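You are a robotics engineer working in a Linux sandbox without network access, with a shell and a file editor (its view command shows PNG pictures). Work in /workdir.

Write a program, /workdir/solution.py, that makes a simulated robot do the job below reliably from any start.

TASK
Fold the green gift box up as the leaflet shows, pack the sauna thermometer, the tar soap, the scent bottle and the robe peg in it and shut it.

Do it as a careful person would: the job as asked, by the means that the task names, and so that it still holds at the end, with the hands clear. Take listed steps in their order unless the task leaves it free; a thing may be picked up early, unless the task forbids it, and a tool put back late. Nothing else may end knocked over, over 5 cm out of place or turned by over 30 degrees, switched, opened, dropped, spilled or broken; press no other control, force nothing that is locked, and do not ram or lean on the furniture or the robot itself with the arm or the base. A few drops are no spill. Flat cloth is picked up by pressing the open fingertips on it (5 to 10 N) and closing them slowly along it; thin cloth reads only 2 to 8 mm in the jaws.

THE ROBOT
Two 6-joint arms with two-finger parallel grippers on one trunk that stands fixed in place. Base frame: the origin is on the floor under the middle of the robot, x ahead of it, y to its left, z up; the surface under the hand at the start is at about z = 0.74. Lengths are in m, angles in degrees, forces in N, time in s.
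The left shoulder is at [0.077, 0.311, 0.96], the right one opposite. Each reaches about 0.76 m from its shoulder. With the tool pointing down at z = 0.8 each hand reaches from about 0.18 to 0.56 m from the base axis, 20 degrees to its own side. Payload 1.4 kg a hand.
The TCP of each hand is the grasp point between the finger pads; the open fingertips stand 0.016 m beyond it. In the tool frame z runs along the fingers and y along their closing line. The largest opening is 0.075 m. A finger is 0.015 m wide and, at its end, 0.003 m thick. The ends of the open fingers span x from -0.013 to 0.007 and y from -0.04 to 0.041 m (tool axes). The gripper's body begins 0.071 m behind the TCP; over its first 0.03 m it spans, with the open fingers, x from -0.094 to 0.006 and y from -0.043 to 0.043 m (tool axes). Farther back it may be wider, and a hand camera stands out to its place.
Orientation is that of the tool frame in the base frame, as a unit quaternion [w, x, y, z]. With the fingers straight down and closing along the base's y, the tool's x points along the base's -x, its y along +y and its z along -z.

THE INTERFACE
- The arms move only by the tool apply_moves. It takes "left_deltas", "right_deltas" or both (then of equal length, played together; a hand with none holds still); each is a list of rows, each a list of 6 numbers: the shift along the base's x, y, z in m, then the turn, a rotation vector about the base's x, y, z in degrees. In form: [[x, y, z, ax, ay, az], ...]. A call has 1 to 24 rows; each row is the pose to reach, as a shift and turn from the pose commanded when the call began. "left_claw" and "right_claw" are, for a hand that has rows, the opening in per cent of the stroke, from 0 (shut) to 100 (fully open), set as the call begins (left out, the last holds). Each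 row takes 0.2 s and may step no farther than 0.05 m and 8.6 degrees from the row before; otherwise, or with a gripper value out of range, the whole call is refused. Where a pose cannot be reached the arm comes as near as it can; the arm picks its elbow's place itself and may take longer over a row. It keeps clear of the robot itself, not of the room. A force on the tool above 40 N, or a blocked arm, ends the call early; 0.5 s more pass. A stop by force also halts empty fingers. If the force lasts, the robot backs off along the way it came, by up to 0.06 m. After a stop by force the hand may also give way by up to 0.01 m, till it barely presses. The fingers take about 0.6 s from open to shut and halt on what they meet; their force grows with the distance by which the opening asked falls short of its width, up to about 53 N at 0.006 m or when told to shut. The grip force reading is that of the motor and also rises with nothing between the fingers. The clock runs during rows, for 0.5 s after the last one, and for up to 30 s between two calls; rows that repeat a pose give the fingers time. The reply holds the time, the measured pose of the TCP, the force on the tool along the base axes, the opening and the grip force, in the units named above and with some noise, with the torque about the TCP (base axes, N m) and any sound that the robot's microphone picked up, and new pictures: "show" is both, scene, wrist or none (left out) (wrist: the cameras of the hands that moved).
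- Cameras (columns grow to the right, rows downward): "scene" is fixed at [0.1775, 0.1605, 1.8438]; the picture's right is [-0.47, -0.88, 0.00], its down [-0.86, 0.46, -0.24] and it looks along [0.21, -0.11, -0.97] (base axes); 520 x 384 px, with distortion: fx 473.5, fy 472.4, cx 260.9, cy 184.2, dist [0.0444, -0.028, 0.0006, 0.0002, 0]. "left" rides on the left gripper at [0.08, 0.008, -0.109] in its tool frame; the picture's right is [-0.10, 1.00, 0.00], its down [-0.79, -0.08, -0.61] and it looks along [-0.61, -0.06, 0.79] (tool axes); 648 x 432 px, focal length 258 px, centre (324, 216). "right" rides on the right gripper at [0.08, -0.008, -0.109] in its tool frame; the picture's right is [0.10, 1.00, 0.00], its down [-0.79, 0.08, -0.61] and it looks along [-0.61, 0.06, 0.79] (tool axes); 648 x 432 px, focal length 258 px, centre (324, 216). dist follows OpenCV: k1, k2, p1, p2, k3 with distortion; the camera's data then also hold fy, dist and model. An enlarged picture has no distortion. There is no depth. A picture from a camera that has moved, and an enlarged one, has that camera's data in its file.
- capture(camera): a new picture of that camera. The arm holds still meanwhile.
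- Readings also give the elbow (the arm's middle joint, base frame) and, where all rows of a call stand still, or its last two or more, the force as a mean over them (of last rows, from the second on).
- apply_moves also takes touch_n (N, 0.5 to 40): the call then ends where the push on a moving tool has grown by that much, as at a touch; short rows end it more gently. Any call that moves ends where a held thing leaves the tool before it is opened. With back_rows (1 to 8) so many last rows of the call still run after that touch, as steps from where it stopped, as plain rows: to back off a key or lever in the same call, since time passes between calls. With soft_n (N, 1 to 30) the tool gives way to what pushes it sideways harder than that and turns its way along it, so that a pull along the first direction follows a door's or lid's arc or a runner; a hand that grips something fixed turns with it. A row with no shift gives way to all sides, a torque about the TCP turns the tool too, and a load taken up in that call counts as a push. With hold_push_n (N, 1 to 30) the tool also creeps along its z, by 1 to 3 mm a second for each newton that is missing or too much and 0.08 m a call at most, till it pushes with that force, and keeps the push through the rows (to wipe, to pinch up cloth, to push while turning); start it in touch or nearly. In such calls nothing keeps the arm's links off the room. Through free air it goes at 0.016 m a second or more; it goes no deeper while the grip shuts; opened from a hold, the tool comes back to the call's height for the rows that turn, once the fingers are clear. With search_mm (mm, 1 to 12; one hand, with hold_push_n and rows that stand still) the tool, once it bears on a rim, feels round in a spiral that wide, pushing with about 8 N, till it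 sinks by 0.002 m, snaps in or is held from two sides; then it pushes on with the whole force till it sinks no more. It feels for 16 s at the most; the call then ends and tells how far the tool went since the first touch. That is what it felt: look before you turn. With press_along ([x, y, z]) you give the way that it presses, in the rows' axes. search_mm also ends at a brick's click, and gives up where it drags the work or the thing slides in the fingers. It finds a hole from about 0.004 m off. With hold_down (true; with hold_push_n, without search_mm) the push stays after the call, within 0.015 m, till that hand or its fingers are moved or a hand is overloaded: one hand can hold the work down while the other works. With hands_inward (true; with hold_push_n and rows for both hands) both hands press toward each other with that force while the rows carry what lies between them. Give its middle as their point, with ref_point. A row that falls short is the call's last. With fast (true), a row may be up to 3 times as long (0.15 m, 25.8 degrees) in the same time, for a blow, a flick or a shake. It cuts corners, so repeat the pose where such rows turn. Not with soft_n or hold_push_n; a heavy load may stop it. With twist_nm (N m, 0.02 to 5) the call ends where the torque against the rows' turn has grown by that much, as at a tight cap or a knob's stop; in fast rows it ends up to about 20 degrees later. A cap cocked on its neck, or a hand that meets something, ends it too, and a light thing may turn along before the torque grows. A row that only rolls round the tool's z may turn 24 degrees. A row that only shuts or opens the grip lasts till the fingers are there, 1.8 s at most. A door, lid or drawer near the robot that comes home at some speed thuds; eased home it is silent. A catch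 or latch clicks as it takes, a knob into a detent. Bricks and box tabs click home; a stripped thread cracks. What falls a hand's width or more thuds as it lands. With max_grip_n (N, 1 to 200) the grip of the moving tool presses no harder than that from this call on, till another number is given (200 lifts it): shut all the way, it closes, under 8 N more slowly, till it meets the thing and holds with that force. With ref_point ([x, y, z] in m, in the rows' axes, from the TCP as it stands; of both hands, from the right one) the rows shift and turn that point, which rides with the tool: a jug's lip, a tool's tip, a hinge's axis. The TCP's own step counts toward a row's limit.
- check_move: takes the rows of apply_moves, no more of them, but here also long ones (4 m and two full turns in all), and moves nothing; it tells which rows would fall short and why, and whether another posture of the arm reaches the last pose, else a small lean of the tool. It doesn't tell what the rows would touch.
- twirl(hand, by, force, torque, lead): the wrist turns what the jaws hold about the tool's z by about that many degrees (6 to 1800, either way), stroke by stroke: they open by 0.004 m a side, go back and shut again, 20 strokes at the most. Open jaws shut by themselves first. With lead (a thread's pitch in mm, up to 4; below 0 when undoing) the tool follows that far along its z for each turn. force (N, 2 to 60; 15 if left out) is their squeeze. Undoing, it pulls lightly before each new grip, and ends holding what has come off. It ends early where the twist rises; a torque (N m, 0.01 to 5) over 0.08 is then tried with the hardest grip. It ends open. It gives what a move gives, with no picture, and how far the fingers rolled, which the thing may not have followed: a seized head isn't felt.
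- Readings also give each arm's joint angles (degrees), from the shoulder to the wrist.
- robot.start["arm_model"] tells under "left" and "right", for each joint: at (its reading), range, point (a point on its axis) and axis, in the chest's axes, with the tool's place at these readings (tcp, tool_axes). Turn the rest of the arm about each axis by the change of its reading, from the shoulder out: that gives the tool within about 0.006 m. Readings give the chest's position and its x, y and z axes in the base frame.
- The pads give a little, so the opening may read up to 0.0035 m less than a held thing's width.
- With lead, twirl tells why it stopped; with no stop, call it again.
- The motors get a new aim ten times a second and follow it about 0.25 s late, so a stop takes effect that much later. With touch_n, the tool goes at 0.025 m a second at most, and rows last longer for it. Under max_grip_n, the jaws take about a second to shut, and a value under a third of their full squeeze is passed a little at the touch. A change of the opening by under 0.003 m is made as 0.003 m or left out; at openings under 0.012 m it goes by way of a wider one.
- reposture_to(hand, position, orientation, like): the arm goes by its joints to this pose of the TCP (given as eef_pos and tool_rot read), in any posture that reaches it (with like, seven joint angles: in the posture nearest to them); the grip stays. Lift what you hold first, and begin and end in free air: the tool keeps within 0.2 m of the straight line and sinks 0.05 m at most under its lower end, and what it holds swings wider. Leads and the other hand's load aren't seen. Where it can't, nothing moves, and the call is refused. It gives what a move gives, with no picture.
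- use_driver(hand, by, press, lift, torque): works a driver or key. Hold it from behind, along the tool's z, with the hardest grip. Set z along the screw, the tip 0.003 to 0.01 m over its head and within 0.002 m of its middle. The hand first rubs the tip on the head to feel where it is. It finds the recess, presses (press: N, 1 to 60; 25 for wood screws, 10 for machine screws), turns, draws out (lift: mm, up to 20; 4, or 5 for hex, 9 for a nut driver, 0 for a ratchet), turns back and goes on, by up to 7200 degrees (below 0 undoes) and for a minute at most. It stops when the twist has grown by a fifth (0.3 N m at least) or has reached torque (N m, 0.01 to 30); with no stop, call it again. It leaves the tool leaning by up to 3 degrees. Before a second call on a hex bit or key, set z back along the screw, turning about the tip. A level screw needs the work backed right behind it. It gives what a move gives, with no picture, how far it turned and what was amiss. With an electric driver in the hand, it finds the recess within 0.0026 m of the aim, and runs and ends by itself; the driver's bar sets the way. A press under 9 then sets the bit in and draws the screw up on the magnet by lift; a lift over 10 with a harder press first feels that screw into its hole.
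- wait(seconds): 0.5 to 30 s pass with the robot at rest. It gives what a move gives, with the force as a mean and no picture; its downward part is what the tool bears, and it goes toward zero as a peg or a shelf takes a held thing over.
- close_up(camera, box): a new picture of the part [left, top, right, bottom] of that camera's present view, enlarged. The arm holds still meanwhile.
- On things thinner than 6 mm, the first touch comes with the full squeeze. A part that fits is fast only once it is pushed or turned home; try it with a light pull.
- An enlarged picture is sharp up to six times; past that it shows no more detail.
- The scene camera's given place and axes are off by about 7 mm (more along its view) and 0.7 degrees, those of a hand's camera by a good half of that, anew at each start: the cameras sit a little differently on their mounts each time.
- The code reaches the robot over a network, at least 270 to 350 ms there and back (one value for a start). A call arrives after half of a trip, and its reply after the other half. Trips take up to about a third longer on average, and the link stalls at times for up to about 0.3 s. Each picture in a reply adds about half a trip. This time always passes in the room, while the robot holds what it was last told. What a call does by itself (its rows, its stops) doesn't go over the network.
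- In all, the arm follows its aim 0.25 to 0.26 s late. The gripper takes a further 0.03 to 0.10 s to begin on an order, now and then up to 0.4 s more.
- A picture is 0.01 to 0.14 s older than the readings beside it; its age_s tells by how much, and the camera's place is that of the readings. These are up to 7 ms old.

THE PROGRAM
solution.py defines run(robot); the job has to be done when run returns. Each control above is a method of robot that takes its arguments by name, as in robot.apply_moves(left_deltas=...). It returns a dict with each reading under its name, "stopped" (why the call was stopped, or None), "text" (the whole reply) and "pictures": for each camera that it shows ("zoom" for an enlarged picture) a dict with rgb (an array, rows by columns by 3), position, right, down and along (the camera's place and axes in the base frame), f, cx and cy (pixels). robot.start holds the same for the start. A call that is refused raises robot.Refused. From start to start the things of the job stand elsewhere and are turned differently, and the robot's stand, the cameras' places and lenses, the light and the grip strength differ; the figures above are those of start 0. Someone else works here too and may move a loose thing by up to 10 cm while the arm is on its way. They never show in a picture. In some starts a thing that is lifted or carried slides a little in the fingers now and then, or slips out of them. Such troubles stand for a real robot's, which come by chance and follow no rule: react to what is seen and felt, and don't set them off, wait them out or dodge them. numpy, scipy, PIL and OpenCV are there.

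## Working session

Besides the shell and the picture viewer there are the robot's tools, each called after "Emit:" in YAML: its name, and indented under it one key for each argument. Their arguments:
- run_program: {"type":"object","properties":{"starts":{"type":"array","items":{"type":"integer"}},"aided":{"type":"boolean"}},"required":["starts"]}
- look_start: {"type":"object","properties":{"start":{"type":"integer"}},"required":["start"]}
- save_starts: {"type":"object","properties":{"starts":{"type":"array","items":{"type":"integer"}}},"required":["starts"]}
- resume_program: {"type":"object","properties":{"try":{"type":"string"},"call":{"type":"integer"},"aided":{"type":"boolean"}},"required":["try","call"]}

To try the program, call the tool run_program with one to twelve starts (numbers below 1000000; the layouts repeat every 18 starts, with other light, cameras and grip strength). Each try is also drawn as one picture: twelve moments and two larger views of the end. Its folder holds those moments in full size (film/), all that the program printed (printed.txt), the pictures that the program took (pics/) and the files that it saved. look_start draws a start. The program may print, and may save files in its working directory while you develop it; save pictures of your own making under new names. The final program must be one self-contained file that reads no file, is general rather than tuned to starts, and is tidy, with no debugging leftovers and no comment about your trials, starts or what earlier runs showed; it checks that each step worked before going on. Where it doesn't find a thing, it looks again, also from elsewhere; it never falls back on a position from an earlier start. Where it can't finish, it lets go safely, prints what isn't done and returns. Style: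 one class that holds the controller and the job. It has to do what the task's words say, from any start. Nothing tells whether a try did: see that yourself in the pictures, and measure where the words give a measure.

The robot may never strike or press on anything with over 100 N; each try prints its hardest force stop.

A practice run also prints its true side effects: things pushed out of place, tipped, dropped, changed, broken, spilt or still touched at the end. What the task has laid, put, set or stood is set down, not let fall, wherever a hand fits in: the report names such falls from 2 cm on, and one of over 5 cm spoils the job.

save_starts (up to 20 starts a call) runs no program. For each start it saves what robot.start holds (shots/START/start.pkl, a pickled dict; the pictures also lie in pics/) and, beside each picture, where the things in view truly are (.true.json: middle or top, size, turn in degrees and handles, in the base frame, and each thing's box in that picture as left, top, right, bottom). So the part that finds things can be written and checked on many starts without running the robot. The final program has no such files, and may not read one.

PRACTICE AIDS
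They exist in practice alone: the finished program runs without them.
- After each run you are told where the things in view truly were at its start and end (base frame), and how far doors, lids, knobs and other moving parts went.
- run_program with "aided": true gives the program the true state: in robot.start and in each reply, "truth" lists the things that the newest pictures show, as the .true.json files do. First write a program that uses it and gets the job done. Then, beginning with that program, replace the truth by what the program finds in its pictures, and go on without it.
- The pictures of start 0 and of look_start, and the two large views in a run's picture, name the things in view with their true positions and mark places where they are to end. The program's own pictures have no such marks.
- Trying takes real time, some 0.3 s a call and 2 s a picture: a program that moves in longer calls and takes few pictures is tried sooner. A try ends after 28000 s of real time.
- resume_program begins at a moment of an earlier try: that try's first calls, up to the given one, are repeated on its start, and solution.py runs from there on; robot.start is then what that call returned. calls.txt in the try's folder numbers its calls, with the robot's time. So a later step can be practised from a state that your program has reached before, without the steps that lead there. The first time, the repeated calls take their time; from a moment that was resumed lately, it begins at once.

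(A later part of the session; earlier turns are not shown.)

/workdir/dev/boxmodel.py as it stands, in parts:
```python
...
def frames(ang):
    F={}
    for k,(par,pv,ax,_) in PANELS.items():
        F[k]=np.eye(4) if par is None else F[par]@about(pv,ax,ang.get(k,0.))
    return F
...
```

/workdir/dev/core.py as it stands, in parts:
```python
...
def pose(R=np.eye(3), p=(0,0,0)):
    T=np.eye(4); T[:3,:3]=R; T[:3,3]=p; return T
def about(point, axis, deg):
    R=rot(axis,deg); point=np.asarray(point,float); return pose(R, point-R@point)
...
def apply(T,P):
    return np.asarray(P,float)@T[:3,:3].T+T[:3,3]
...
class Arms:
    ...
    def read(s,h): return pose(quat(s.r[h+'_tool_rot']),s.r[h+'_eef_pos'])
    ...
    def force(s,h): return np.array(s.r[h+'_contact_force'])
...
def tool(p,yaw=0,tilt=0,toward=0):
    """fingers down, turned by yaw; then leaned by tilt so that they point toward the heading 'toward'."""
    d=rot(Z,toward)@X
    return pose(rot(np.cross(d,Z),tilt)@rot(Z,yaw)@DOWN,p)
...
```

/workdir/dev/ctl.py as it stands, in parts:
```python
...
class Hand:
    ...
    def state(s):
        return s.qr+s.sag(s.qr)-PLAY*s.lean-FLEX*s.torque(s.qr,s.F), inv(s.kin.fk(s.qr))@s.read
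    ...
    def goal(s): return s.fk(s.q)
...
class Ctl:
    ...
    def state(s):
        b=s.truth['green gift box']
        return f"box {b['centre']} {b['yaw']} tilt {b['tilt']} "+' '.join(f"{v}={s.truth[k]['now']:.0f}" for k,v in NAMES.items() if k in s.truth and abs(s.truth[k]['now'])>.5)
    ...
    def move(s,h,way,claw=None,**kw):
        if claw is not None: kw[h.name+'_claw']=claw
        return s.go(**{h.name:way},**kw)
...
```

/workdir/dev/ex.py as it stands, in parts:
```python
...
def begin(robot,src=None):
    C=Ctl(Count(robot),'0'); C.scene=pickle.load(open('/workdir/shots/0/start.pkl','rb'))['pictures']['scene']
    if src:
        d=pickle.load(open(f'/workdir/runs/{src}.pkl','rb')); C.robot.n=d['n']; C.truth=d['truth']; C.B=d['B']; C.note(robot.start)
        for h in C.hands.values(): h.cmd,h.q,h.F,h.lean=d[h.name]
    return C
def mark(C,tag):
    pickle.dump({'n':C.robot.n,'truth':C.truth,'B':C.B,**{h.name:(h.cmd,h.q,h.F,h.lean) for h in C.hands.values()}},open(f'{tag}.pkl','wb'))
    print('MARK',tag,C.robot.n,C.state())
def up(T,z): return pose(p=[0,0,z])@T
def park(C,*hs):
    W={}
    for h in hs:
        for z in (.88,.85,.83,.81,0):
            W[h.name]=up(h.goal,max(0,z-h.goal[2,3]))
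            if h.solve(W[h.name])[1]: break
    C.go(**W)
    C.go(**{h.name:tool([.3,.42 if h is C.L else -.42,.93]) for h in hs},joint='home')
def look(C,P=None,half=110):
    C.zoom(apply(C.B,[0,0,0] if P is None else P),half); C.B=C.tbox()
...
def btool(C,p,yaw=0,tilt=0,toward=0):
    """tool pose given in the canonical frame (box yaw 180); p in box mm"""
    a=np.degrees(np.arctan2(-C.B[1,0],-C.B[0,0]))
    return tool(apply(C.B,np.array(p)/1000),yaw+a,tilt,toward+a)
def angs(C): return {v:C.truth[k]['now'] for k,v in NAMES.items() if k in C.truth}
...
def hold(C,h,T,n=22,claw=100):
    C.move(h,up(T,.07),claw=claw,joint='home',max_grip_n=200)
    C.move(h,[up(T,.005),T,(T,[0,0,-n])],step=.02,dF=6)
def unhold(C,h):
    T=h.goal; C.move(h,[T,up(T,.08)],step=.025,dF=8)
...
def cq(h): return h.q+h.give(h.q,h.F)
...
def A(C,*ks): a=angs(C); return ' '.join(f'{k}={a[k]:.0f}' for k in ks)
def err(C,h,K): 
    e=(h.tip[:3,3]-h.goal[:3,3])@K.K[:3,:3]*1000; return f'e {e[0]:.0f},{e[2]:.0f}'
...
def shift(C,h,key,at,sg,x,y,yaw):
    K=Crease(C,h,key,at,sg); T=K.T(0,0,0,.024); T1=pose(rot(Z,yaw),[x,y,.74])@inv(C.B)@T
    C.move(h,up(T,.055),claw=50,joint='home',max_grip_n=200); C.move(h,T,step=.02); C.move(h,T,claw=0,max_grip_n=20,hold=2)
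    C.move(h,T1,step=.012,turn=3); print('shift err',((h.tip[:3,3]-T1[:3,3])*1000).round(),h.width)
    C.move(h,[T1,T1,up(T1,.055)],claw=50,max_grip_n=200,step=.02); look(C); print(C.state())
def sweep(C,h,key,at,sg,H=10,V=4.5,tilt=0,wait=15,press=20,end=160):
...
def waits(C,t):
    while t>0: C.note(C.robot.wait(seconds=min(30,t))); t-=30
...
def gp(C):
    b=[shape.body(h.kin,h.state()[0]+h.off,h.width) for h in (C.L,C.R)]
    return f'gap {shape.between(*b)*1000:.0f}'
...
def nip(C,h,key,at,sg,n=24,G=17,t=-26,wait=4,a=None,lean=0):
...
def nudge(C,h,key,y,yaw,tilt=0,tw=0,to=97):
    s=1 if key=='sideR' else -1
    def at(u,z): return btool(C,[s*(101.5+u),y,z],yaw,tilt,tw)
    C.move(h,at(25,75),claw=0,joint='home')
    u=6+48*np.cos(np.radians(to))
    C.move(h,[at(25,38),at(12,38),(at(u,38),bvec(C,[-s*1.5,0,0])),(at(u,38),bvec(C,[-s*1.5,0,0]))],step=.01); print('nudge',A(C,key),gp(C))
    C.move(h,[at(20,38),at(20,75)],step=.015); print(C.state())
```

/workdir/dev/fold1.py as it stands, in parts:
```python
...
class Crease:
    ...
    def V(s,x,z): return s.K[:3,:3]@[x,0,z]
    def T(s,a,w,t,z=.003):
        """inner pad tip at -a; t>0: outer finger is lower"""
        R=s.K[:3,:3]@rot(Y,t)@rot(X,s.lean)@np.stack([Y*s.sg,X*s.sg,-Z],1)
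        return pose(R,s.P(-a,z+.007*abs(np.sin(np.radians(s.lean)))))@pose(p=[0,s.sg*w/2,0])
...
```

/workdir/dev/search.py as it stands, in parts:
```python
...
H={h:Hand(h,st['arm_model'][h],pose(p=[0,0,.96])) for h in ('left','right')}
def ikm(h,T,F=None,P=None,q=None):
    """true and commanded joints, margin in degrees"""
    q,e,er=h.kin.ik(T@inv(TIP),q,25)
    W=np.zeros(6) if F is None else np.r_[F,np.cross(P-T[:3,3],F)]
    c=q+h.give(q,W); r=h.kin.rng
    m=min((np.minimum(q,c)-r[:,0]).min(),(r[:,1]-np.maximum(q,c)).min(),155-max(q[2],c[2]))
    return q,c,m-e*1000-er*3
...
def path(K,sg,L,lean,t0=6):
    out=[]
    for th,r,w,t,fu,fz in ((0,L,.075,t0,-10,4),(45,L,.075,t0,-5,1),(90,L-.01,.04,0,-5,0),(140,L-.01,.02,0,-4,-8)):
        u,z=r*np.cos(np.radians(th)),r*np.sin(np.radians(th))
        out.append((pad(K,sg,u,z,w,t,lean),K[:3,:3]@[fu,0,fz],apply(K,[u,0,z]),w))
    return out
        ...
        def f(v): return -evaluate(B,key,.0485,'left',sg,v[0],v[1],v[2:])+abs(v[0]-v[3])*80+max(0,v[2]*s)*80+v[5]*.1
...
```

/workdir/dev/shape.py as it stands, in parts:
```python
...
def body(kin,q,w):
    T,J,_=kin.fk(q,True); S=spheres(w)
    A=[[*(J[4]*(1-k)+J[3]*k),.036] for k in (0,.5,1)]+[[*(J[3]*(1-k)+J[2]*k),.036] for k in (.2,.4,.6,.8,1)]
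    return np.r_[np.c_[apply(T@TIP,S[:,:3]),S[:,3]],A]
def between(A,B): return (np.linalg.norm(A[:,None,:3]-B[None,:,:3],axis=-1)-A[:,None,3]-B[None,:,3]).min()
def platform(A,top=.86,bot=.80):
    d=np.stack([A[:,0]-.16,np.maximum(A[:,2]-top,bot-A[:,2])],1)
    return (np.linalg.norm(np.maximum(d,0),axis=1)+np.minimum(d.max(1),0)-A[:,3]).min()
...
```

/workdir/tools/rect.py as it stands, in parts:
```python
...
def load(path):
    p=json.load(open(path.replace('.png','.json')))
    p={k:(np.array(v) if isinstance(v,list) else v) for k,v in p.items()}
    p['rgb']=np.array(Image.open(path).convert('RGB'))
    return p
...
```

View /workdir/start0/pics/000_scene.png

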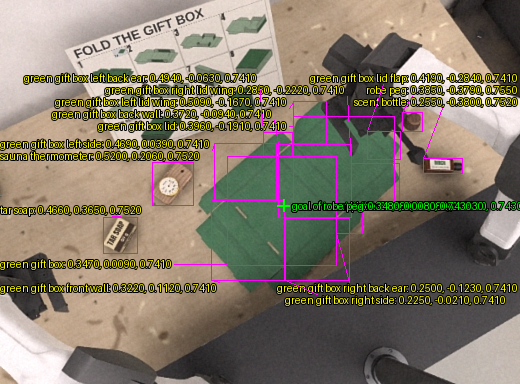

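View /workdir/runs/053_start0/film.png

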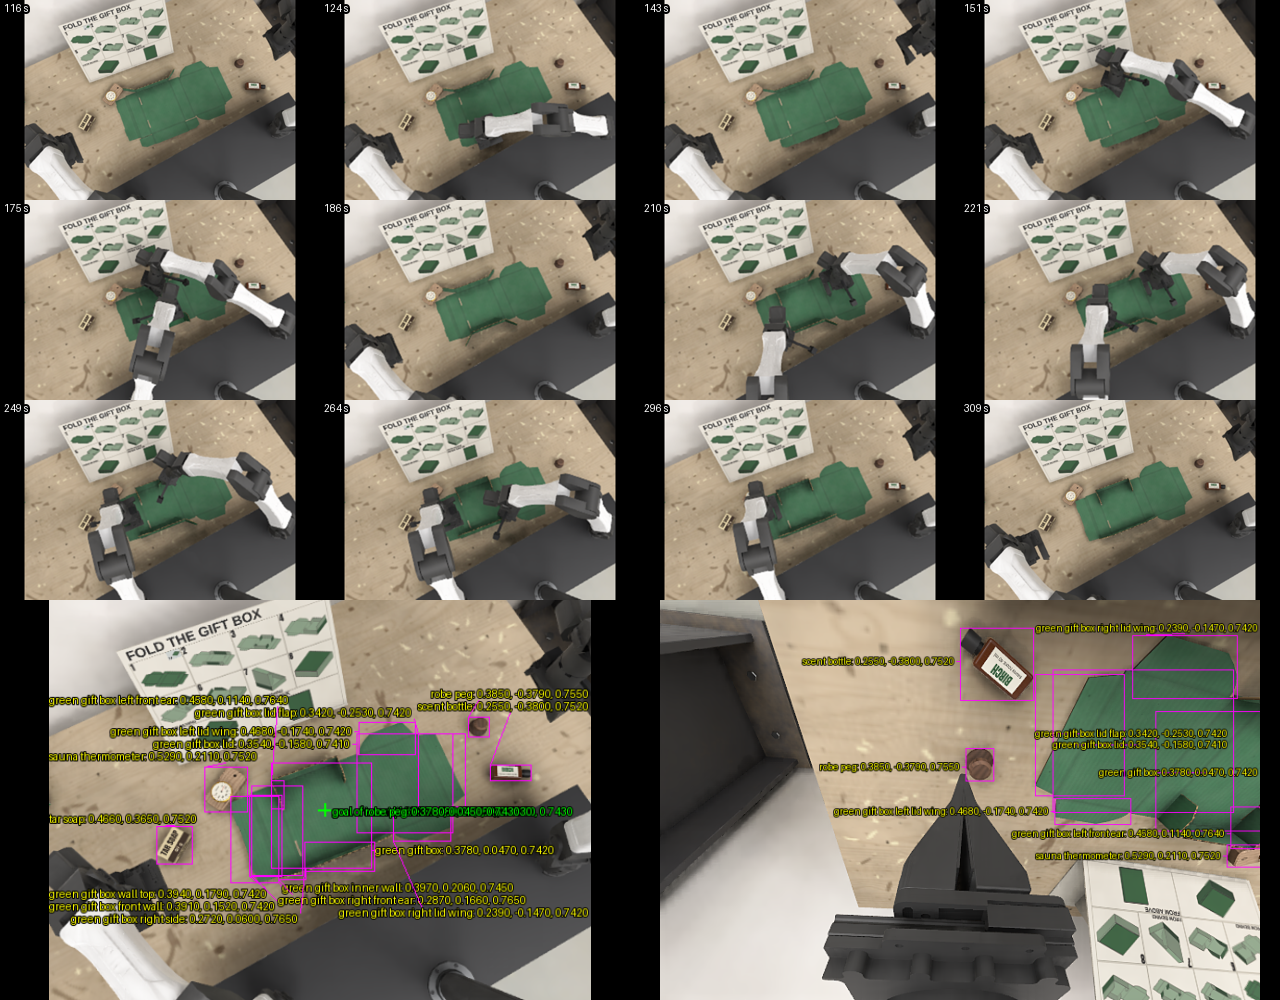

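```bash
cd /workdir; cat >> dev/ex.py <<'EOF'
def ear2(C,h,key,post,f=.7,r=.044,end=170,wait=2,hs=(.014,.030)):
    """post: (phi,yaw,tilt,toward) knots"""
    par,pv,ax,_=PANELS[key]; sx=1 if key[-1]=='R' else -1; sy=np.sign(pv[1]); post=np.array(post,float)
    S=C.B@frames({par:90})[par]
    def at(phi,e=.006):
        hg=np.interp(phi,[60,130],hs); rr=np.interp(phi,[60,130],[r,.038])
        E=S@about(pv,ax,phi); p=apply(E,[sx*(.1015+hg),pv[1]+sy*rr,-e])
        return btool(C,apply(inv(C.B),p)*1000,*[np.interp(phi,post[:,0],post[:,i]) for i in (1,2,3)]),E[:3,2]
    p0=min(0,angs(C)[key]); T0=at(p0,.022)[0]
    C.move(h,up(T0,.055),claw=0,joint='home')
    C.move(h,[T0]+[at(p)[0] for p in np.linspace(p0,0,4)],step=.015)
    for part in ((15,30,45),(60,75,90),(105,120,135,150),(165,end)):
        C.move(h,[(at(p)[0],at(p)[1]*f) for p in part],step=.012)
        print(key,part[-1],'err',((h.tip[:3,3]-h.goal[:3,3])@C.B[:3,:3]*1000).round(0),angs(C)[key],angs(C)[par],gp(C))
    waits(C,wait); C.move(h,[at(140)[0],up(at(130)[0],.04)],step=.015)
    print(C.state())
EOF
cat > solution.py <<'EOF'
import sys; sys.path.insert(0,'/workdir/dev')
from ex import *
def run(robot):
    C=begin(robot,'052_start0/near'); L,R=C.L,C.R
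    hold(C,R,btool(C,[0,185,3],0),n=15)
    ear2(C,L,'fearR',[(0,100,18,-10),(60,90,15,-60),(120,70,5,-90)])
    ear2(C,L,'fearL',[(0,20,0,-90),(45,50,5,-90),(90,80,10,-60),(150,90,15,0)])
    unhold(C,R); park(C,L,R); look(C); mark(C,'fears')
    hold(C,L,btool(C,[0,-160,3],-90,20,-90),n=15)
    ear2(C,R,'bearR',[(0,-100,18,10),(60,-90,15,60),(120,-70,5,90)])
    ear2(C,R,'bearL',[(0,-20,5,60),(45,-50,10,70),(90,-80,10,60),(150,-90,15,0)]); mark(C,'bears')
    nudge(C,R,'sideR',50,70)
    nudge(C,R,'sideL',50,70,20,70)
    unhold(C,L); park(C,L,R); look(C); mark(C,'ears')
    nip(C,L,'top',.022,1,wait=0,a=.016,n=27,t=-30); park(C,L); look(C); mark(C,'lift')
EOF
```

```text
(no output)
```

Emit:
resume_program:
  try: "052_start0"
  call: 74
  aided: true

```text
start 0: the program crashed; ended at 192 s after 2 calls; force stops 0; side effects: wj box lid is still touched; picture: runs/054_start0/film.png
truly, at the start (base frame, m): green gift box middle [0.347, 0.009, 0.741], turned -166.0 degrees; sauna thermometer middle [0.52, 0.206, 0.752], turned 115.0 degrees; green gift box inside top [0.348, 0.008, 0.743], turned -166.0 degrees; tar soap middle [0.466, 0.365, 0.752], turned -55.0 degrees; scent bottle middle [0.255, -0.38, 0.752], turned -120.0 degrees; robe peg middle [0.385, -0.379, 0.755], turned 104.0 degrees; green gift box lid middle [0.396, -0.191, 0.741], turned to 0.0 degrees (shut 90.0, open 0.0); green gift box right lid wing middle [0.285, -0.222, 0.741], turned to 0.0 degrees (shut 90.0, open 0.0); green gift box back wall middle [0.372, -0.094, 0.741], turned to -0.0 degrees (shut 90.0, open 0.0); green gift box right back ear middle [0.25, -0.123, 0.741], turned to 0.0 degrees (shut 90.0, open 0.0); green gift box lid flap middle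 [0.419, -0.284, 0.741], turned to 0.0 degrees (shut 90.0, open 0.0); green gift box left lid wing middle [0.509, -0.167, 0.741], turned to 0.0 degrees (shut 90.0, open 0.0); green gift box left back ear middle [0.494, -0.063, 0.741], turned to 0.0 degrees (shut 90.0, open 0.0); green gift box right side middle [0.225, -0.021, 0.741], turned to 0.0 degrees (shut 90.0, open 0.0); green gift box left side middle [0.469, 0.039, 0.741], turned to 0.0 degrees (shut 90.0, open 0.0); green gift box front wall middle [0.322, 0.112, 0.741], turned to -0.0 degrees (shut 90.0, open 0.0)
truly, at the end (base frame, m): green gift box middle [0.377, 0.048, 0.742], turned 173.0 degrees; sauna thermometer middle [0.529, 0.211, 0.752], turned 118.0 degrees; green gift box inside top [0.377, 0.046, 0.743], turned 173.0 degrees; tar soap middle [0.466, 0.365, 0.752], turned -55.0 degrees; scent bottle middle [0.255, -0.38, 0.752], turned -120.0 degrees; robe peg middle [0.385, -0.379, 0.755], turned 104.0 degrees; green gift box lid middle [0.353, -0.157, 0.741], turned to 0.1 degrees (shut 90.0, open 0.0); green gift box back wall middle [0.365, -0.057, 0.741], turned to -0.1 degrees (shut 90.0, open 0.0); green gift box right lid wing middle [0.238, -0.147, 0.742], turned to 0.1 degrees (shut 90.0, open 0.0); green gift box lid flap middle [0.342, -0.253, 0.742], turned to 0.1 degrees (shut 90.0, open 0.0); green gift box left lid wing middle [0.467, -0.174, 0.742], turned to 0.2 degrees (shut 90.0, open 0.0); green gift box right back ear middle [0.249, -0.036, 0.767], turned to -41.6 degrees (shut 90.0, open 0.0); green gift box left back ear middle [0.486, -0.066, 0.763], turned to -36.7 degrees (shut 90.0, open 0.0); green gift box right side middle [0.278, 0.059, 0.766], turned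 to 94.4 degrees (shut 90.0, open 0.0); green gift box left side middle [0.482, 0.035, 0.765], turned to 81.6 degrees (shut 90.0, open 0.0); green gift box front wall middle [0.39, 0.153, 0.742], turned to 0.1 degrees (shut 90.0, open 0.0)
truly, parts that move: green gift box lid turns from 90 (shut) to 0 (open) degrees: 0 at the start, -0.1 to 0.1 on the way, 0.1 at the end; green gift box right lid wing turns from 90 (shut) to 0 (open) degrees: 0 at the start, 0 to 0.1 on the way, 0.1 at the end; green gift box back wall turns from 90 (shut) to 0 (open) degrees: -0 at the start, -0.1 to 0.1 on the way, -0.1 at the end; green gift box right back ear turns from 90 (shut) to 0 (open) degrees: 0 at the start, -41.6 to 0 on the way, -41.6 at the end; green gift box lid flap turns from 90 (shut) to 0 (open) degrees: 0 at the start, 0 to 0.1 on the way, 0.1 at the end; green gift box left lid wing turns from 90 (shut) to 0 (open) degrees: 0 at the start, 0 to 0.2 on the way, 0.2 at the end; green gift box left back ear turns from 90 (shut) to 0 (open) degrees: 0 at the start, -36.7 to 0 on the way, -36.7 at the end; green gift box right side turns from 90 (shut) to 0 (open) degrees: 0 at the start, 0 to 94.4 on the way, 94.4 at the end
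Traceback (most recent call last):
  File "solution.py", line 6, in run
    ear2(C,L,'fearR',[(0,100,18,-10),(60,90,15,-60),(120,70,5,-90)])
    ~~~~^^^^^^^^^^^^^^^^^^^^^^^^^^^^^^^^^^^^^^^^^^^^^^^^^^^^^^^^^^^^
  File "/workdir/dev/ex.py", line 322, in ear2
    C.move(h,up(T0,.055),claw=0,joint='home')
    ~~~~~~^^^^^^^^^^^^^^^^^^^^^^^^^^^^^^^^^^^
  File "/workdir/dev/ctl.py", line 128, in move
    return s.go(**{h.name:way},**kw)
           ~~~~^^^^^^^^^^^^^^^^^^^^^
  File "/workdir/dev/ctl.py", line 109, in go
    if not q1[h][1]: raise RuntimeError(f'unreachable {h.name} {q1[h][0]}')
                     ^^^^^^^^^^^^^^^^^^^^^^^^^^^^^^^^^^^^^^^^^^^^^^^^^^^^^^
RuntimeError: unreachable left [ 30.1902 -17.8682 162.4509  17.886   94.1269 118.    ]
```

```bash
cd /workdir; cat > dev/dry.py <<'EOF'
"""python dev/dry.py : runs solution.py kinematically, reporting tight margins"""
import sys; sys.path.insert(0,'/workdir/dev')
import ex, ctl, shape, traceback, os, builtins
from ex import *
os.makedirs('/tmp/dry',exist_ok=True); os.chdir('/tmp/dry')
class Fake:
    Refused=Exception
    def __init__(s): s.start=dict(pickle.load(open('/workdir/shots/0/start.pkl','rb')))
    def wait(s,**k): return {}
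    def close_up(s,**k): return {'pictures':{'zoom':None}}
P=builtins.print
def send(s,Q,**kw):
    worst=[1e9]*4; at=None
    for n in ('left','right'):
        if n+'_claw' in kw: s.hands[n].width=kw[n+'_claw']*.00075
    for items in zip(*Q.values()):
        for h,(q,F) in zip(Q,items): h.q,h.F=q,F
        b={h:[shape.body(h.kin,x,h.width) for x in (h.q,cq(h))] for h in (s.L,s.R)}
        for h in Q:
            r=h.kin.rng; m=np.min([np.minimum(x-h.off-r[:,0],r[:,1]-x+h.off) for x in (h.q,cq(h))],0)
            if m.min()<worst[0]: worst[0]=m.min(); at=(h.name,int(m.argmin())+1,h.q.round())
            worst[1]=min(worst[1],*[shape.platform(x,.85)*1000 for x in b[h]])
            worst[3]=min(worst[3],160-h.q[2])
        worst[2]=min(worst[2],*[shape.between(x,y)*1000 for x,y in zip(*b.values())])
    for h in Q: h.qr=h.q-h.off-h.sag(h.q); h.read=h.kin.fk(h.qr)
    if worst[0]<4 or worst[1]<12 or worst[2]<15 or worst[3]<8:
        P('TIGHT',[f'{f.name}:{f.lineno}' for f in traceback.extract_stack() if f.name not in('send','go','move','<module>')],'joint %.0f plat %.0f gap %.0f elbow %.0f'%tuple(worst),at)
    s.r={**s.r,'stopped':None}; return s.r
Ctl.send=send
Ctl.tbox=lambda s:s.B
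Ctl.snap=lambda s,c:None
if len(sys.argv)<2: builtins.print=lambda *a,**k:None
ns={}; exec(compile(open('/workdir/solution.py').read(),'solution','exec'),ns)
try: ns['run'](Fake()); P('dry ok')
except Exception as e: P('FAIL',[f'{f.name}:{f.lineno}' for f in traceback.extract_tb(e.__traceback__)],repr(e))
EOF
python3 dev/dry.py; python3 - <<'EOF'
import sys; sys.path.insert(0,'/workdir/dev')
from search import *
h=H['left']; print(h.kin.rng.T); print(h.kin.pt.round(3)); print(h.kin.at)
for z in (.745,.80):
  for d in np.arange(.12,.3,.03):
    q,c,m=ikm(h,tool([.06+d*.8,.311-d*.6,z],0)); print(z,round(d,2),q.round(),round(m))
EOF
```

```text
FAIL ['<module>:34', 'run:6', 'ear2:322', 'move:128', 'go:109'] RuntimeError('unreachable left [ 30.1902 -17.8682 162.4509  17.886   94.1269 118.    ]')
[[-148.  -88.    2.  -88.    2. -118.]
 [ 173.  118.  175.   88.  178.  118.]]
[[0.06  0.3   0.919]
 [0.077 0.311 0.96 ]
 [0.169 0.369 1.2  ]
 [0.382 0.505 1.193]
 [0.416 0.526 1.12 ]
 [0.383 0.505 1.084]]
[-32.41  24.53  80.79  74.16  90.39 -32.18]
0.745 0.12 [ 24.   3. 163.  14.  90.  24.] -8
0.745 0.15 [ 26.   8. 156.  16.  90.  26.] -1
0.745 0.18 [ 27.  13. 149.  18.  90.  27.] 6
0.745 0.21 [ 28.  18. 142.  20.  90.  28.] 13
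0.745 0.24 [ 29.  22. 135.  23.  90.  29.] 20
0.745 0.27 [ 30.  27. 127.  26.  90.  30.] 28
0.8 0.12 [ 24. -14. 157.  37.  90.  24.] -2
0.8 0.15 [ 26.  -6. 151.  35.  90.  26.] 4
0.8 0.18 [ 27.   1. 145.  35.  90.  27.] 10
0.8 0.21 [ 28.   7. 138.  35.  90.  28.] 17
0.8 0.24 [ 29.  13. 131.  36.  90.  29.] 24
0.8 0.27 [ 30.  18. 124.  38.  90.  30.] 31
```

```bash
cd /workdir; cat > solution.py <<'EOF'
import sys; sys.path.insert(0,'/workdir/dev')
from ex import *
def run(robot):
    C=begin(robot,'052_start0/near'); L,R=C.L,C.R
    hold(C,R,btool(C,[0,185,3],0),n=15)
    ear2(C,L,'fearR',[(0,82,15,0),(60,80,15,-50),(120,70,5,-90)])
    ear2(C,L,'fearL',[(0,20,4,-40),(45,50,6,-70),(90,80,10,-60),(150,85,15,0)])
    unhold(C,R); park(C,L,R); look(C); mark(C,'fears')
    hold(C,L,btool(C,[0,-160,3],-90,20,-90),n=15)
    ear2(C,R,'bearR',[(0,-70,15,0),(60,-70,15,60),(120,-60,5,90)])
    ear2(C,R,'bearL',[(0,-20,12,60),(45,-50,14,70),(90,-75,14,60),(150,-75,15,20)]); mark(C,'bears')
    nudge(C,R,'sideR',50,70)
    nudge(C,R,'sideL',50,70,20,70)
    unhold(C,L); park(C,L,R); look(C); mark(C,'ears')
    nip(C,L,'top',.022,1,wait=0,a=.016,n=27,t=-30); park(C,L); look(C); mark(C,'lift')
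EOF
python3 dev/dry.py
```

```text
TIGHT ['run:6', 'ear2:322'] joint 14 plat 29 gap 170 elbow 4 ('left', 6, array([ 30., -12., 156.,  23.,  96., 105.]))
TIGHT ['run:6', 'ear2:323'] joint 14 plat 8 gap 162 elbow -1 ('left', 3, array([ 30.,   4., 161.,   1.,  96., 105.]))
TIGHT ['run:6', 'ear2:325'] joint 22 plat 58 gap 181 elbow 7 ('left', 3, array([ 16.,  12., 153.,   1.,  89.,  90.]))
TIGHT ['run:7', 'ear2:322'] joint 2 plat 148 gap 116 elbow 48 ('left', 4, array([16., 78., 14., 84., 88., 29.]))
FAIL ['<module>:34', 'run:10', 'ear2:322', 'move:128', 'go:109'] RuntimeError('unreachable right [ 63.2627   7.2774 135.0051  32.4514 104.0427 118.    ]')
```

```bash
cd /workdir; python3 - <<'EOF'
import re
s=open('dev/ex.py').read()
s=s.replace("def ear2(C,h,key,post,f=.7,r=.044,end=170,wait=2,hs=(.014,.030)):","def ear2(C,h,key,post,f=.7,r=.05,end=170,wait=2,hs=(.012,.030)):")
s=s.replace("hg=np.interp(phi,[60,130],hs); rr=np.interp(phi,[60,130],[r,.038])","hg=np.interp(phi,[0,70],hs); rr=np.interp(phi,[10,70],[r,.038])")
s=s.replace("    C.move(h,up(T,.055),claw=50,joint='home',max_grip_n=200); C.move(h,T,step=.02)","    C.move(h,up(T,.055),claw=50,joint='home',max_grip_n=200); C.move(h,T,step=.02)")
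s=s.replace("C.move(h,[T1,T1,up(T1,.055)],claw=50,max_grip_n=200,step=.02); look(C); print(C.state())","C.move(h,[T1,T1,up(T1,.055)],claw=50,max_grip_n=200,step=.02); C.B=pose(rot(Z,yaw),[x,y,.74]); look(C); print(C.state())")
open('dev/ex.py','w').write(s)
EOF
cat > solution.py <<'EOF'
import sys; sys.path.insert(0,'/workdir/dev')
from ex import *
def run(robot):
    C=begin(robot,'052_start0/near'); L,R=C.L,C.R
    shift(C,L,'sideL',-.02,1,.378,0.005,180); park(C,L); mark(C,'mid')
    hold(C,R,btool(C,[0,185,3],0),n=15)
    ear2(C,L,'fearR',[(0,68,12,0),(60,70,12,-50),(120,70,5,-90)])
    ear2(C,L,'fearL',[(0,20,8,-50),(45,50,8,-70),(90,80,10,-60),(150,85,15,0)])
    unhold(C,R); park(C,L,R); look(C); mark(C,'fears')
    hold(C,L,btool(C,[0,-160,3],-90,20,-90),n=15)
    ear2(C,R,'bearR',[(0,-64,12,0),(60,-68,12,50),(120,-68,5,90)])
    ear2(C,R,'bearL',[(0,-20,8,50),(45,-50,8,70),(90,-80,10,60),(150,-85,15,0)]); mark(C,'bears')
    nudge(C,R,'sideR',50,70)
    nudge(C,R,'sideL',50,70,20,70)
    unhold(C,L); park(C,L,R); look(C); mark(C,'ears')
    nip(C,L,'top',.022,1,wait=0,a=.016,n=27,t=-30); park(C,L); look(C); mark(C,'lift')
EOF
python3 dev/dry.py
```

```text
FAIL ['<module>:34', 'run:5', 'shift:186', 'move:128', 'go:121'] RuntimeError('unreachable left [ 36.5642  79.5874  13.7402  86.3902  90.0097 -53.4791] [0.4795 0.025  0.8007]')
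```

```bash
cd /workdir; sed -i "s/shift(C,L,'sideL',-.02,1,.378,0.005,180)/shift(C,L,'sideR',0,-1,.378,0.005,180)/" solution.py; python3 dev/dry.py
```

```text
TIGHT ['run:7', 'ear2:323'] joint 6 plat -3 gap 174 elbow 9 ('left', 6, array([ 45.,   1., 148.,  23.,  98., 112.]))
TIGHT ['run:11', 'ear2:322'] joint 3 plat 27 gap 193 elbow 15 ('right', 6, array([ 50.,  -2., 145.,  29.,  99., 113.]))
TIGHT ['run:11', 'ear2:323'] joint 3 plat -11 gap 170 elbow 10 ('right', 6, array([ 50.,  10., 150.,  12.,  99., 113.]))
FAIL ['<module>:34', 'run:12', 'ear2:325', 'move:128', 'go:121'] RuntimeError('unreachable right [ 31.7061  37.9612 101.5135  27.6835  97.8211 115.8213] [ 0.454  -0.044   0.7715]')
```

```bash
cd /workdir; python3 - <<'EOF'
s=open('solution.py').read()
s=s.replace("[(0,68,12,0),(60,70,12,-50),(120,70,5,-90)]","[(-40,50,0,0),(0,66,12,0),(60,70,12,-50),(120,70,5,-90)]")
s=s.replace("[(0,-64,12,0),(60,-68,12,50),(120,-68,5,90)]","[(-40,-50,0,0),(0,-62,12,0),(60,-66,12,50),(120,-66,5,90)]")
s=s.replace("(90,-80,10,60),(150,-85,15,0)","(90,-72,10,60),(150,-72,15,0)")
open('solution.py','w').write(s)
EOF
python3 dev/dry.py
```

```text
TIGHT ['run:7', 'ear2:323'] joint 21 plat 9 gap 183 elbow 12 ('left', 6, array([ 32.,  13., 148.,   9.,  96.,  98.]))
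TIGHT ['run:11', 'ear2:323'] joint 18 plat 8 gap 172 elbow 13 ('right', 6, array([ 37.,  12., 147.,  11.,  97.,  98.]))
dry ok
```

Emit:
resume_program:
  try: "052_start0"
  call: 74
  aided: true

```text
start 0: the program ran to its end; ended at 339 s after 67 calls; force stops 0; side effects: none; picture: runs/055_start0/film.png
truly, at the start (base frame, m): green gift box middle [0.347, 0.009, 0.741], turned -166.0 degrees; sauna thermometer middle [0.52, 0.206, 0.752], turned 115.0 degrees; green gift box inside top [0.348, 0.008, 0.743], turned -166.0 degrees; tar soap middle [0.466, 0.365, 0.752], turned -55.0 degrees; scent bottle middle [0.255, -0.38, 0.752], turned -120.0 degrees; robe peg middle [0.385, -0.379, 0.755], turned 104.0 degrees; green gift box lid middle [0.396, -0.191, 0.741], turned to 0.0 degrees (shut 90.0, open 0.0); green gift box right lid wing middle [0.285, -0.222, 0.741], turned to 0.0 degrees (shut 90.0, open 0.0); green gift box back wall middle [0.372, -0.094, 0.741], turned to -0.0 degrees (shut 90.0, open 0.0); green gift box right back ear middle [0.25, -0.123, 0.741], turned to 0.0 degrees (shut 90.0, open 0.0); green gift box lid flap middle [0.419, -0.284, 0.741], turned to 0.0 degrees (shut 90.0, open 0.0); green gift box left lid wing middle [0.509, -0.167, 0.741], turned to 0.0 degrees (shut 90.0, open 0.0); green gift box left back ear middle [0.494, -0.063, 0.741], turned to 0.0 degrees (shut 90.0, open 0.0); green gift box right side middle [0.225, -0.021, 0.741], turned to 0.0 degrees (shut 90.0, open 0.0); green gift box left side middle [0.469, 0.039, 0.741], turned to 0.0 degrees (shut 90.0, open 0.0); green gift box front wall middle [0.322, 0.112, 0.741], turned to -0.0 degrees (shut 90.0, open 0.0)
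truly, at the end (base frame, m): green gift box middle [0.377, 0.007, 0.742], turned 180.0 degrees; sauna thermometer middle [0.529, 0.211, 0.752], turned 118.0 degrees; green gift box inside top [0.377, 0.006, 0.743], turned 180.0 degrees; tar soap middle [0.466, 0.365, 0.752], turned -55.0 degrees; scent bottle middle [0.255, -0.38, 0.752], turned -120.0 degrees; robe peg middle [0.385, -0.379, 0.755], turned 104.0 degrees; green gift box lid flap middle [0.377, -0.295, 0.742], turned to 0.1 degrees (shut 90.0, open 0.0); green gift box right lid wing middle [0.262, -0.202, 0.742], turned to 0.1 degrees (shut 90.0, open 0.0); green gift box lid middle [0.377, -0.199, 0.741], turned to 0.1 degrees (shut 90.0, open 0.0); green gift box inner wall middle [0.378, 0.167, 0.747], turned to 4.8 degrees (shut 90.0, open 0.0); green gift box wall top middle [0.378, 0.141, 0.742], turned to 5.7 degrees (shut 90.0, open 0.0); green gift box left lid wing middle [0.492, -0.202, 0.742], turned to 0.2 degrees (shut 90.0, open 0.0); green gift box front wall middle [0.378, 0.113, 0.742], turned to 0.0 degrees (shut 90.0, open 0.0); green gift box right front ear middle [0.306, 0.084, 0.764], turned to 92.7 degrees (shut 90.0, open 0.0); green gift box back wall middle [0.377, -0.098, 0.742], turned to -0.1 degrees (shut 90.0, open 0.0); green gift box right back ear middle [0.304, -0.069, 0.765], turned to 93.1 degrees (shut 90.0, open 0.0)
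truly, parts that move: green gift box lid turns from 90 (shut) to 0 (open) degrees: 0 at the start, -0.3 to 1.2 on the way, 0.1 at the end; green gift box right lid wing turns from 90 (shut) to 0 (open) degrees: 0 at the start, 0 to 0.1 on the way, 0.1 at the end; green gift box back wall turns from 90 (shut) to 0 (open) degrees: -0 at the start, -1.5 to 0.8 on the way, -0.1 at the end; green gift box right back ear turns from 90 (shut) to 0 (open) degrees: 0 at the start, -41.6 to 164.2 on the way, 93.1 at the end; green gift box lid flap turns from 90 (shut) to 0 (open) degrees: 0 at the start, 0 to 0.1 on the way, 0.1 at the end; green gift box left lid wing turns from 90 (shut) to 0 (open) degrees: 0 at the start, 0 to 0.2 on the way, 0.2 at the end; green gift box left back ear turns from 90 (shut) to 0 (open) degrees: 0 at the start, -35.5 to 159.9 on the way, 90.5 at the end; green gift box right side turns from 90 (shut) to 0 (open) degrees: 0 at the start, 0 to 94.4 on the way, 92.1 at the end
shift err [-1.  1. -1.] 0.0023
box [0.377, 0.007, 0.742] 180.0 tilt 0 sideR=90 sideL=82 fearR=-42 fearL=-30 bearR=-42 bearL=-37
MARK mid 82 box [0.377, 0.007, 0.742] 180.0 tilt 0 sideR=90 sideL=82 fearR=-42 fearL=-30 bearR=-42 bearL=-37
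fearR 45 err [ 2. -1. -1.] 42.5 87.8 gap 181
fearR 90 err [ 4. -2. -2.] 87.7 87.7 gap 156
fearR 150 err [ 3. -2. -1.] 148.9 86.5 gap 112
fearR 170 err [ 1. -1.  0.] 163.6 82.4 gap 105
box [0.377, 0.007, 0.742] 180.0 tilt 0 sideR=82 sideL=82 fearR=94 fearL=-30 bearR=-42 bearL=-36
fearL 45 err [1. 0. 0.] 49.1 86.6 gap 174
fearL 90 err [-0.  2.  1.] 94.7 86.6 gap 137
fearL 150 err [-1. -1.  2.] 147.6 84.8 gap 84
fearL 170 err [-1. -2.  0.] 163.6 83.9 gap 77
box [0.377, 0.007, 0.742] 180.0 tilt 0 sideR=82 sideL=83 fearR=94 fearL=93 bearR=-42 bearL=-36
MARK fears 104 box [0.377, 0.007, 0.742] 180.0 tilt 0 sideR=82 sideL=83 fearR=93 fearL=93 bearR=-42 bearL=-36
bearR 45 err [ 2.  2. -1.] 40.7 87.0 gap 155
bearR 90 err [ 2.  2. -2.] 88.5 86.9 gap 121
bearR 150 err [ 2.  3. -1.] 148.4 85.6 gap 88
bearR 170 err [ 1.  2. -0.] 164.2 82.7 gap 89
box [0.377, 0.007, 0.742] 180.0 tilt 0 sideR=82 sideL=83 fearR=93 fearL=93 bearR=94 bearL=-36
bearL 45 err [ 1.  1. -1.] 47.3 86.9 gap 139
bearL 90 err [-0. -0.  0.] 91.3 86.6 gap 107
bearL 150 err [-2.  1.  2.] 144.7 84.1 gap 48
bearL 170 err [-1.  2.  1.] 159.7 83.1 gap 42
box [0.377, 0.007, 0.742] 180.0 tilt 0 sideR=82 sideL=82 fearR=93 fearL=93 bearR=93 bearL=91
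MARK bears 122 box [0.377, 0.007, 0.742] 180.0 tilt 0 sideR=82 sideL=82 fearR=93 fearL=93 bearR=93 bearL=91
nudge sideR=92 gap 61
box [0.378, 0.007, 0.741] 180.0 tilt 0 sideR=92 sideL=82 fearR=93 fearL=93 bearR=93 bearL=91
nudge sideL=92 gap 82
box [0.377, 0.007, 0.742] 180.0 tilt 0 sideR=92 sideL=92 fearR=93 fearL=93 bearR=93 bearL=91
MARK ears 132 box [0.377, 0.007, 0.742] 180.0 tilt 0 sideR=92 sideL=92 fearR=93 fearL=93 bearR=93 bearL=91
grip     th   0.4 w 72.2 g 5 in -14.4,1.3 out 57.8,-1.0 t 1.8 F -0,29 M 0.68 box 1
lift     th  23.4 w 61.2 g 7 in -7.8,5.2 out 44.4,37.1 t -31.4 F 1,29 M 0.69 box 1
held     th  23.4 w 61.2 g 7 in -7.8,5.2 out 44.4,37.1 t -31.4 F 1,29 M 0.69 box 1
open     th   5.7 w 74.9 g 0 in -15.4,70.2 out 59.2,77.0 t -5.2 F 0,-3 M -0.02 box 0
MARK lift 141 box [0.377, 0.007, 0.742] 180.0 tilt 0 top=6 inner=5 sideR=92 sideL=92 fearR=93 fearL=93 bearR=93 bearL=90
```

```bash
cd /workdir
cat >> dev/ex.py <<'EOF'
def roll2(C,L,R):
    K=Crease(C,L,'front',.0,1); B0=C.box()[:3,3]
    H=btool(C,[0,45,3],0,28,90); hold(C,R,H,n=24,claw=0)
    def P(u,z,w,t,fu=0,fz=0): T=K.T(-u/1000,w/1000,t,z/1000); return (T,K.V(fu,fz),K.P(u/1000,z/1000))
    def step(way,**kw):
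        r=C.move(L,way,**{'step':.012,**kw})
        print(err(C,L,K),A(C,'front','top','inner','sideL','sideR','fearL','fearR'),'w',round(L.width*1000),'F',(L.force@K.K[:3,:3])[[0,2]].round(),'box',((C.box()[:3,3]-B0)*1000).round(),gp(C))
    C.move(L,P(115,60,0,20)[0],claw=0,joint='home'); look(C)
    step([P(115,6,0,20),P(104,6,0,20),P(102,6,0,20,-4,1)])
    def arc(th,r,f): a=np.radians(th+6); return P(r*np.cos(a)+3.5,r*np.sin(a)-6,0,20,-f,3*np.cos(a))
    step([arc(t,99,5) for t in (5,10,20)])
    step([arc(t,97,5) for t in (30,40,50)])
    step([arc(t,92,5) for t in (60,70,80)])
    def top(th,w,t,f=6,r=38,o=0):
        a=np.radians(th); c=np.interp(th,[0,180],[0,-6.7]); return P(c-r*np.sin(a)+o+1.5*np.cos(a),np.interp(th,[0,90,180],[56,54,49.6])+r*np.cos(a)+1.5*np.sin(a),w,t,-f*np.cos(a)*(th<90),-f*np.sin(a))
    step([top(15,0,20,o=3),top(30,0,20,o=3)])
    step([top(50,0,15,o=3),top(70,0,10,o=3)])
    step([top(80,50,0),top(90,50,0)],claw=50/.75)
    return K,P,step,top
EOF
cat > solution.py <<'EOF'
import sys; sys.path.insert(0,'/workdir/dev')
from ex import *
def run(robot):
    C=begin(robot,'055_start0/lift'); L,R=C.L,C.R
    K,P,step,top=roll2(C,L,R); look(C); mark(C,'flat')
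    step([top(105,46,0),top(120,42,0)],claw=44/.75)
    step([top(135,35,0)],claw=35/.75)
    step([top(150,27,0)],claw=27/.75,max_grip_n=20)
    step([top(165,18,0,f=4)],claw=18/.75,hold=1)
    step([top(180,10,0,f=0)],claw=0,hold=3); look(C); mark(C,'shut')
    step([top(180,10,0,f=0),top(180,10,0,f=0)],claw=18/.75,hold=3)
    step([top(180,10,0,f=0)],claw=50/.75,hold=3)
    unhold(C,R); park(C,L,R); look(C); print(C.state())
EOF
python3 dev/dry.py
```

```text
dry ok
```

Emit:
resume_program:
  try: "055_start0"
  call: 141
  aided: true

```text
start 0: the program ran to its end; ended at 381 s after 24 calls; force stops 0; side effects: none; picture: runs/056_start0/film.png
truly, at the start (base frame, m): green gift box middle [0.347, 0.009, 0.741], turned -166.0 degrees; sauna thermometer middle [0.52, 0.206, 0.752], turned 115.0 degrees; green gift box inside top [0.348, 0.008, 0.743], turned -166.0 degrees; tar soap middle [0.466, 0.365, 0.752], turned -55.0 degrees; scent bottle middle [0.255, -0.38, 0.752], turned -120.0 degrees; robe peg middle [0.385, -0.379, 0.755], turned 104.0 degrees; green gift box lid middle [0.396, -0.191, 0.741], turned to 0.0 degrees (shut 90.0, open 0.0); green gift box right lid wing middle [0.285, -0.222, 0.741], turned to 0.0 degrees (shut 90.0, open 0.0); green gift box back wall middle [0.372, -0.094, 0.741], turned to -0.0 degrees (shut 90.0, open 0.0); green gift box right back ear middle [0.25, -0.123, 0.741], turned to 0.0 degrees (shut 90.0, open 0.0); green gift box lid flap middle [0.419, -0.284, 0.741], turned to 0.0 degrees (shut 90.0, open 0.0); green gift box left lid wing middle [0.509, -0.167, 0.741], turned to 0.0 degrees (shut 90.0, open 0.0); green gift box left back ear middle [0.494, -0.063, 0.741],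 turned to 0.0 degrees (shut 90.0, open 0.0); green gift box right side middle [0.225, -0.021, 0.741], turned to 0.0 degrees (shut 90.0, open 0.0); green gift box left side middle [0.469, 0.039, 0.741], turned to 0.0 degrees (shut 90.0, open 0.0); green gift box front wall middle [0.322, 0.112, 0.741], turned to -0.0 degrees (shut 90.0, open 0.0)
truly, at the end (base frame, m): green gift box middle [0.378, 0.002, 0.742], turned 179.0 degrees; sauna thermometer middle [0.529, 0.211, 0.752], turned 118.0 degrees; green gift box inside top [0.378, 0.0, 0.743], turned 179.0 degrees; tar soap middle [0.466, 0.365, 0.752], turned -55.0 degrees; scent bottle middle [0.255, -0.38, 0.752], turned -120.0 degrees; robe peg middle [0.385, -0.379, 0.755], turned 104.0 degrees; green gift box lid flap middle [0.375, -0.3, 0.742], turned to 0.1 degrees (shut 90.0, open 0.0); green gift box right lid wing middle [0.261, -0.206, 0.742], turned to 0.1 degrees (shut 90.0, open 0.0); green gift box lid middle [0.376, -0.204, 0.741], turned to 0.0 degrees (shut 90.0, open 0.0); green gift box inner wall middle [0.38, 0.12, 0.807], turned to 6.9 degrees (shut 90.0, open 0.0); green gift box left lid wing middle [0.492, -0.209, 0.742], turned to 0.1 degrees (shut 90.0, open 0.0); green gift box wall top middle [0.38, 0.117, 0.78], turned to 29.5 degrees (shut 90.0, open 0.0); green gift box front wall middle [0.379, 0.1, 0.759], turned to 47.5 degrees (shut 90.0, open 0.0); green gift box back wall middle [0.377, -0.104, 0.742], turned to -0.0 degrees (shut 90.0, open 0.0); green gift box right front ear middle [0.308, 0.08, 0.764], turned to 92.7 degrees (shut 90.0, open 0.0); green gift box right back ear middle [0.304, -0.074, 0.764], turned to 93.0 degrees (shut 90.0, open 0.0)
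truly, parts that move: green gift box lid turns from 90 (shut) to 0 (open) degrees: 0 at the start, -0.3 to 1.2 on the way, 0 at the end; green gift box right lid wing turns from 90 (shut) to 0 (open) degrees: 0 at the start, 0 to 0.1 on the way, 0.1 at the end; green gift box back wall turns from 90 (shut) to 0 (open) degrees: -0 at the start, -1.5 to 0.8 on the way, -0 at the end; green gift box right back ear turns from 90 (shut) to 0 (open) degrees: 0 at the start, -41.6 to 164.2 on the way, 93 at the end; green gift box lid flap turns from 90 (shut) to 0 (open) degrees: 0 at the start, 0 to 0.1 on the way, 0.1 at the end; green gift box left lid wing turns from 90 (shut) to 0 (open) degrees: 0 at the start, 0 to 0.2 on the way, 0.1 at the end; green gift box left back ear turns from 90 (shut) to 0 (open) degrees: 0 at the start, -35.5 to 159.9 on the way, 90.4 at the end; green gift box right side turns from 90 (shut) to 0 (open) degrees: 0 at the start, 0 to 94.4 on the way, 92.1 at the end
e 1,0 front=-0 top=6 inner=5 sideL=92 sideR=92 fearL=93 fearR=93 w 0 F [6. 1.] box [0. 0. 0.] gap 196
e -5,8 front=13 top=20 inner=17 sideL=92 sideR=92 fearL=93 fearR=93 w 0 F [ 5. -1.] box [0. 0. 0.] gap 186
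e -10,7 front=44 top=20 inner=18 sideL=92 sideR=92 fearL=93 fearR=93 w 0 F [ 3. -1.] box [0. 0. 0.] gap 160
e -15,7 front=82 top=17 inner=14 sideL=92 sideR=92 fearL=93 fearR=93 w 0 F [3. 0.] box [0. 0. 0.] gap 111
e -12,1 front=91 top=21 inner=18 sideL=92 sideR=92 fearL=93 fearR=93 w 0 F [4. 1.] box [0. 0. 0.] gap 89
e -10,-1 front=91 top=50 inner=21 sideL=92 sideR=92 fearL=93 fearR=93 w 0 F [2. 4.] box [0. 0. 0.] gap 57
e 13,-2 front=47 top=66 inner=16 sideL=92 sideR=92 fearL=93 fearR=93 w 50 F [3. 6.] box [0. 0. 0.] gap 57
MARK flat 153 box [0.377, 0.007, 0.741] 180.0 tilt 0 front=46 top=60 inner=14 sideR=92 sideL=92 fearR=93 fearL=93 bearR=93 bearL=90
e 28,-2 front=48 top=40 inner=8 sideL=92 sideR=92 fearL=93 fearR=93 w 44 F [3. 7.] box [0. 0. 0.] gap 60
e 20,-6 front=64 top=32 inner=8 sideL=92 sideR=92 fearL=93 fearR=93 w 35 F [1. 3.] box [0. 0. 0.] gap 55
e 21,-0 front=62 top=33 inner=7 sideL=92 sideR=92 fearL=93 fearR=93 w 27 F [1. 6.] box [0. 0. 0.] gap 59
e 22,5 front=61 top=29 inner=2 sideL=92 sideR=92 fearL=93 fearR=93 w 19 F [1. 8.] box [0. 0. 0.] gap 64
e 15,10 front=67 top=23 inner=0 sideL=92 sideR=92 fearL=93 fearR=93 w 14 F [-1.  6.] box [0. 0. 0.] gap 64
MARK shut 159 box [0.377, 0.007, 0.741] 180.0 tilt 0 front=68 top=21 sideR=92 sideL=92 fearR=93 fearL=93 bearR=93 bearL=90
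e 12,10 front=68 top=25 inner=6 sideL=92 sideR=92 fearL=93 fearR=93 w 18 F [2. 5.] box [0. 0. 0.] gap 63
e 7,4 front=53 top=28 inner=6 sideL=92 sideR=92 fearL=93 fearR=93 w 50 F [1. 2.] box [0. 0. 0.] gap 60
box [0.378, 0.002, 0.742] 179.0 tilt 0 front=48 top=30 inner=7 sideR=92 sideL=92 fearR=93 fearL=93 bearR=93 bearL=90
```

```bash
cd /workdir; python3 - <<'EOF'
s=open('dev/ex.py').read()
a=s.index("    def top(th,w,t,f=6,r=38,o=0):")
s=s[:a]+'''    def top(th,w,t,f=7,r=35,o=0):
        a=np.radians(th); b=np.radians(min(90,th*.72))
        return P(-6.7*np.sin(b)-r*np.sin(a)+o+1.5*np.cos(a),49.6+6.7*np.cos(b)+r*np.cos(a)+1.5*np.sin(a),w,t,-f*np.cos(a)*(th<90),-f*np.sin(a))
    step([top(10,0,15,o=3)])
    step([top(50,48,8,o=3)],claw=48/.75,step=.02)
    step([top(70,48,4,o=2),top(90,48,0)])
    return K,P,step,top
'''
open('dev/ex.py','w').write(s)
EOF
cat > solution.py <<'EOF'
import sys; sys.path.insert(0,'/workdir/dev')
from ex import *
def run(robot):
    C=begin(robot,'055_start0/lift'); L,R=C.L,C.R
    K,P,step,top=roll2(C,L,R); look(C); mark(C,'flat')
    step([top(105,44,0),top(120,42,0)],claw=44/.75)
    step([top(135,35,0)],claw=35/.75)
    step([top(150,27,0)],claw=27/.75,max_grip_n=20)
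    step([top(165,18,0,f=4)],claw=18/.75,hold=1)
    step([top(180,10,0,f=0)],claw=0,hold=3); look(C); mark(C,'shut')
    step([top(180,10,0,f=0),top(180,10,0,f=0)],claw=18/.75,hold=3)
    step([top(180,10,0,f=0)],claw=50/.75,hold=3)
    unhold(C,R); park(C,L,R); look(C); print(C.state())
EOF
python3 dev/dry.py
```

```text
dry ok
```

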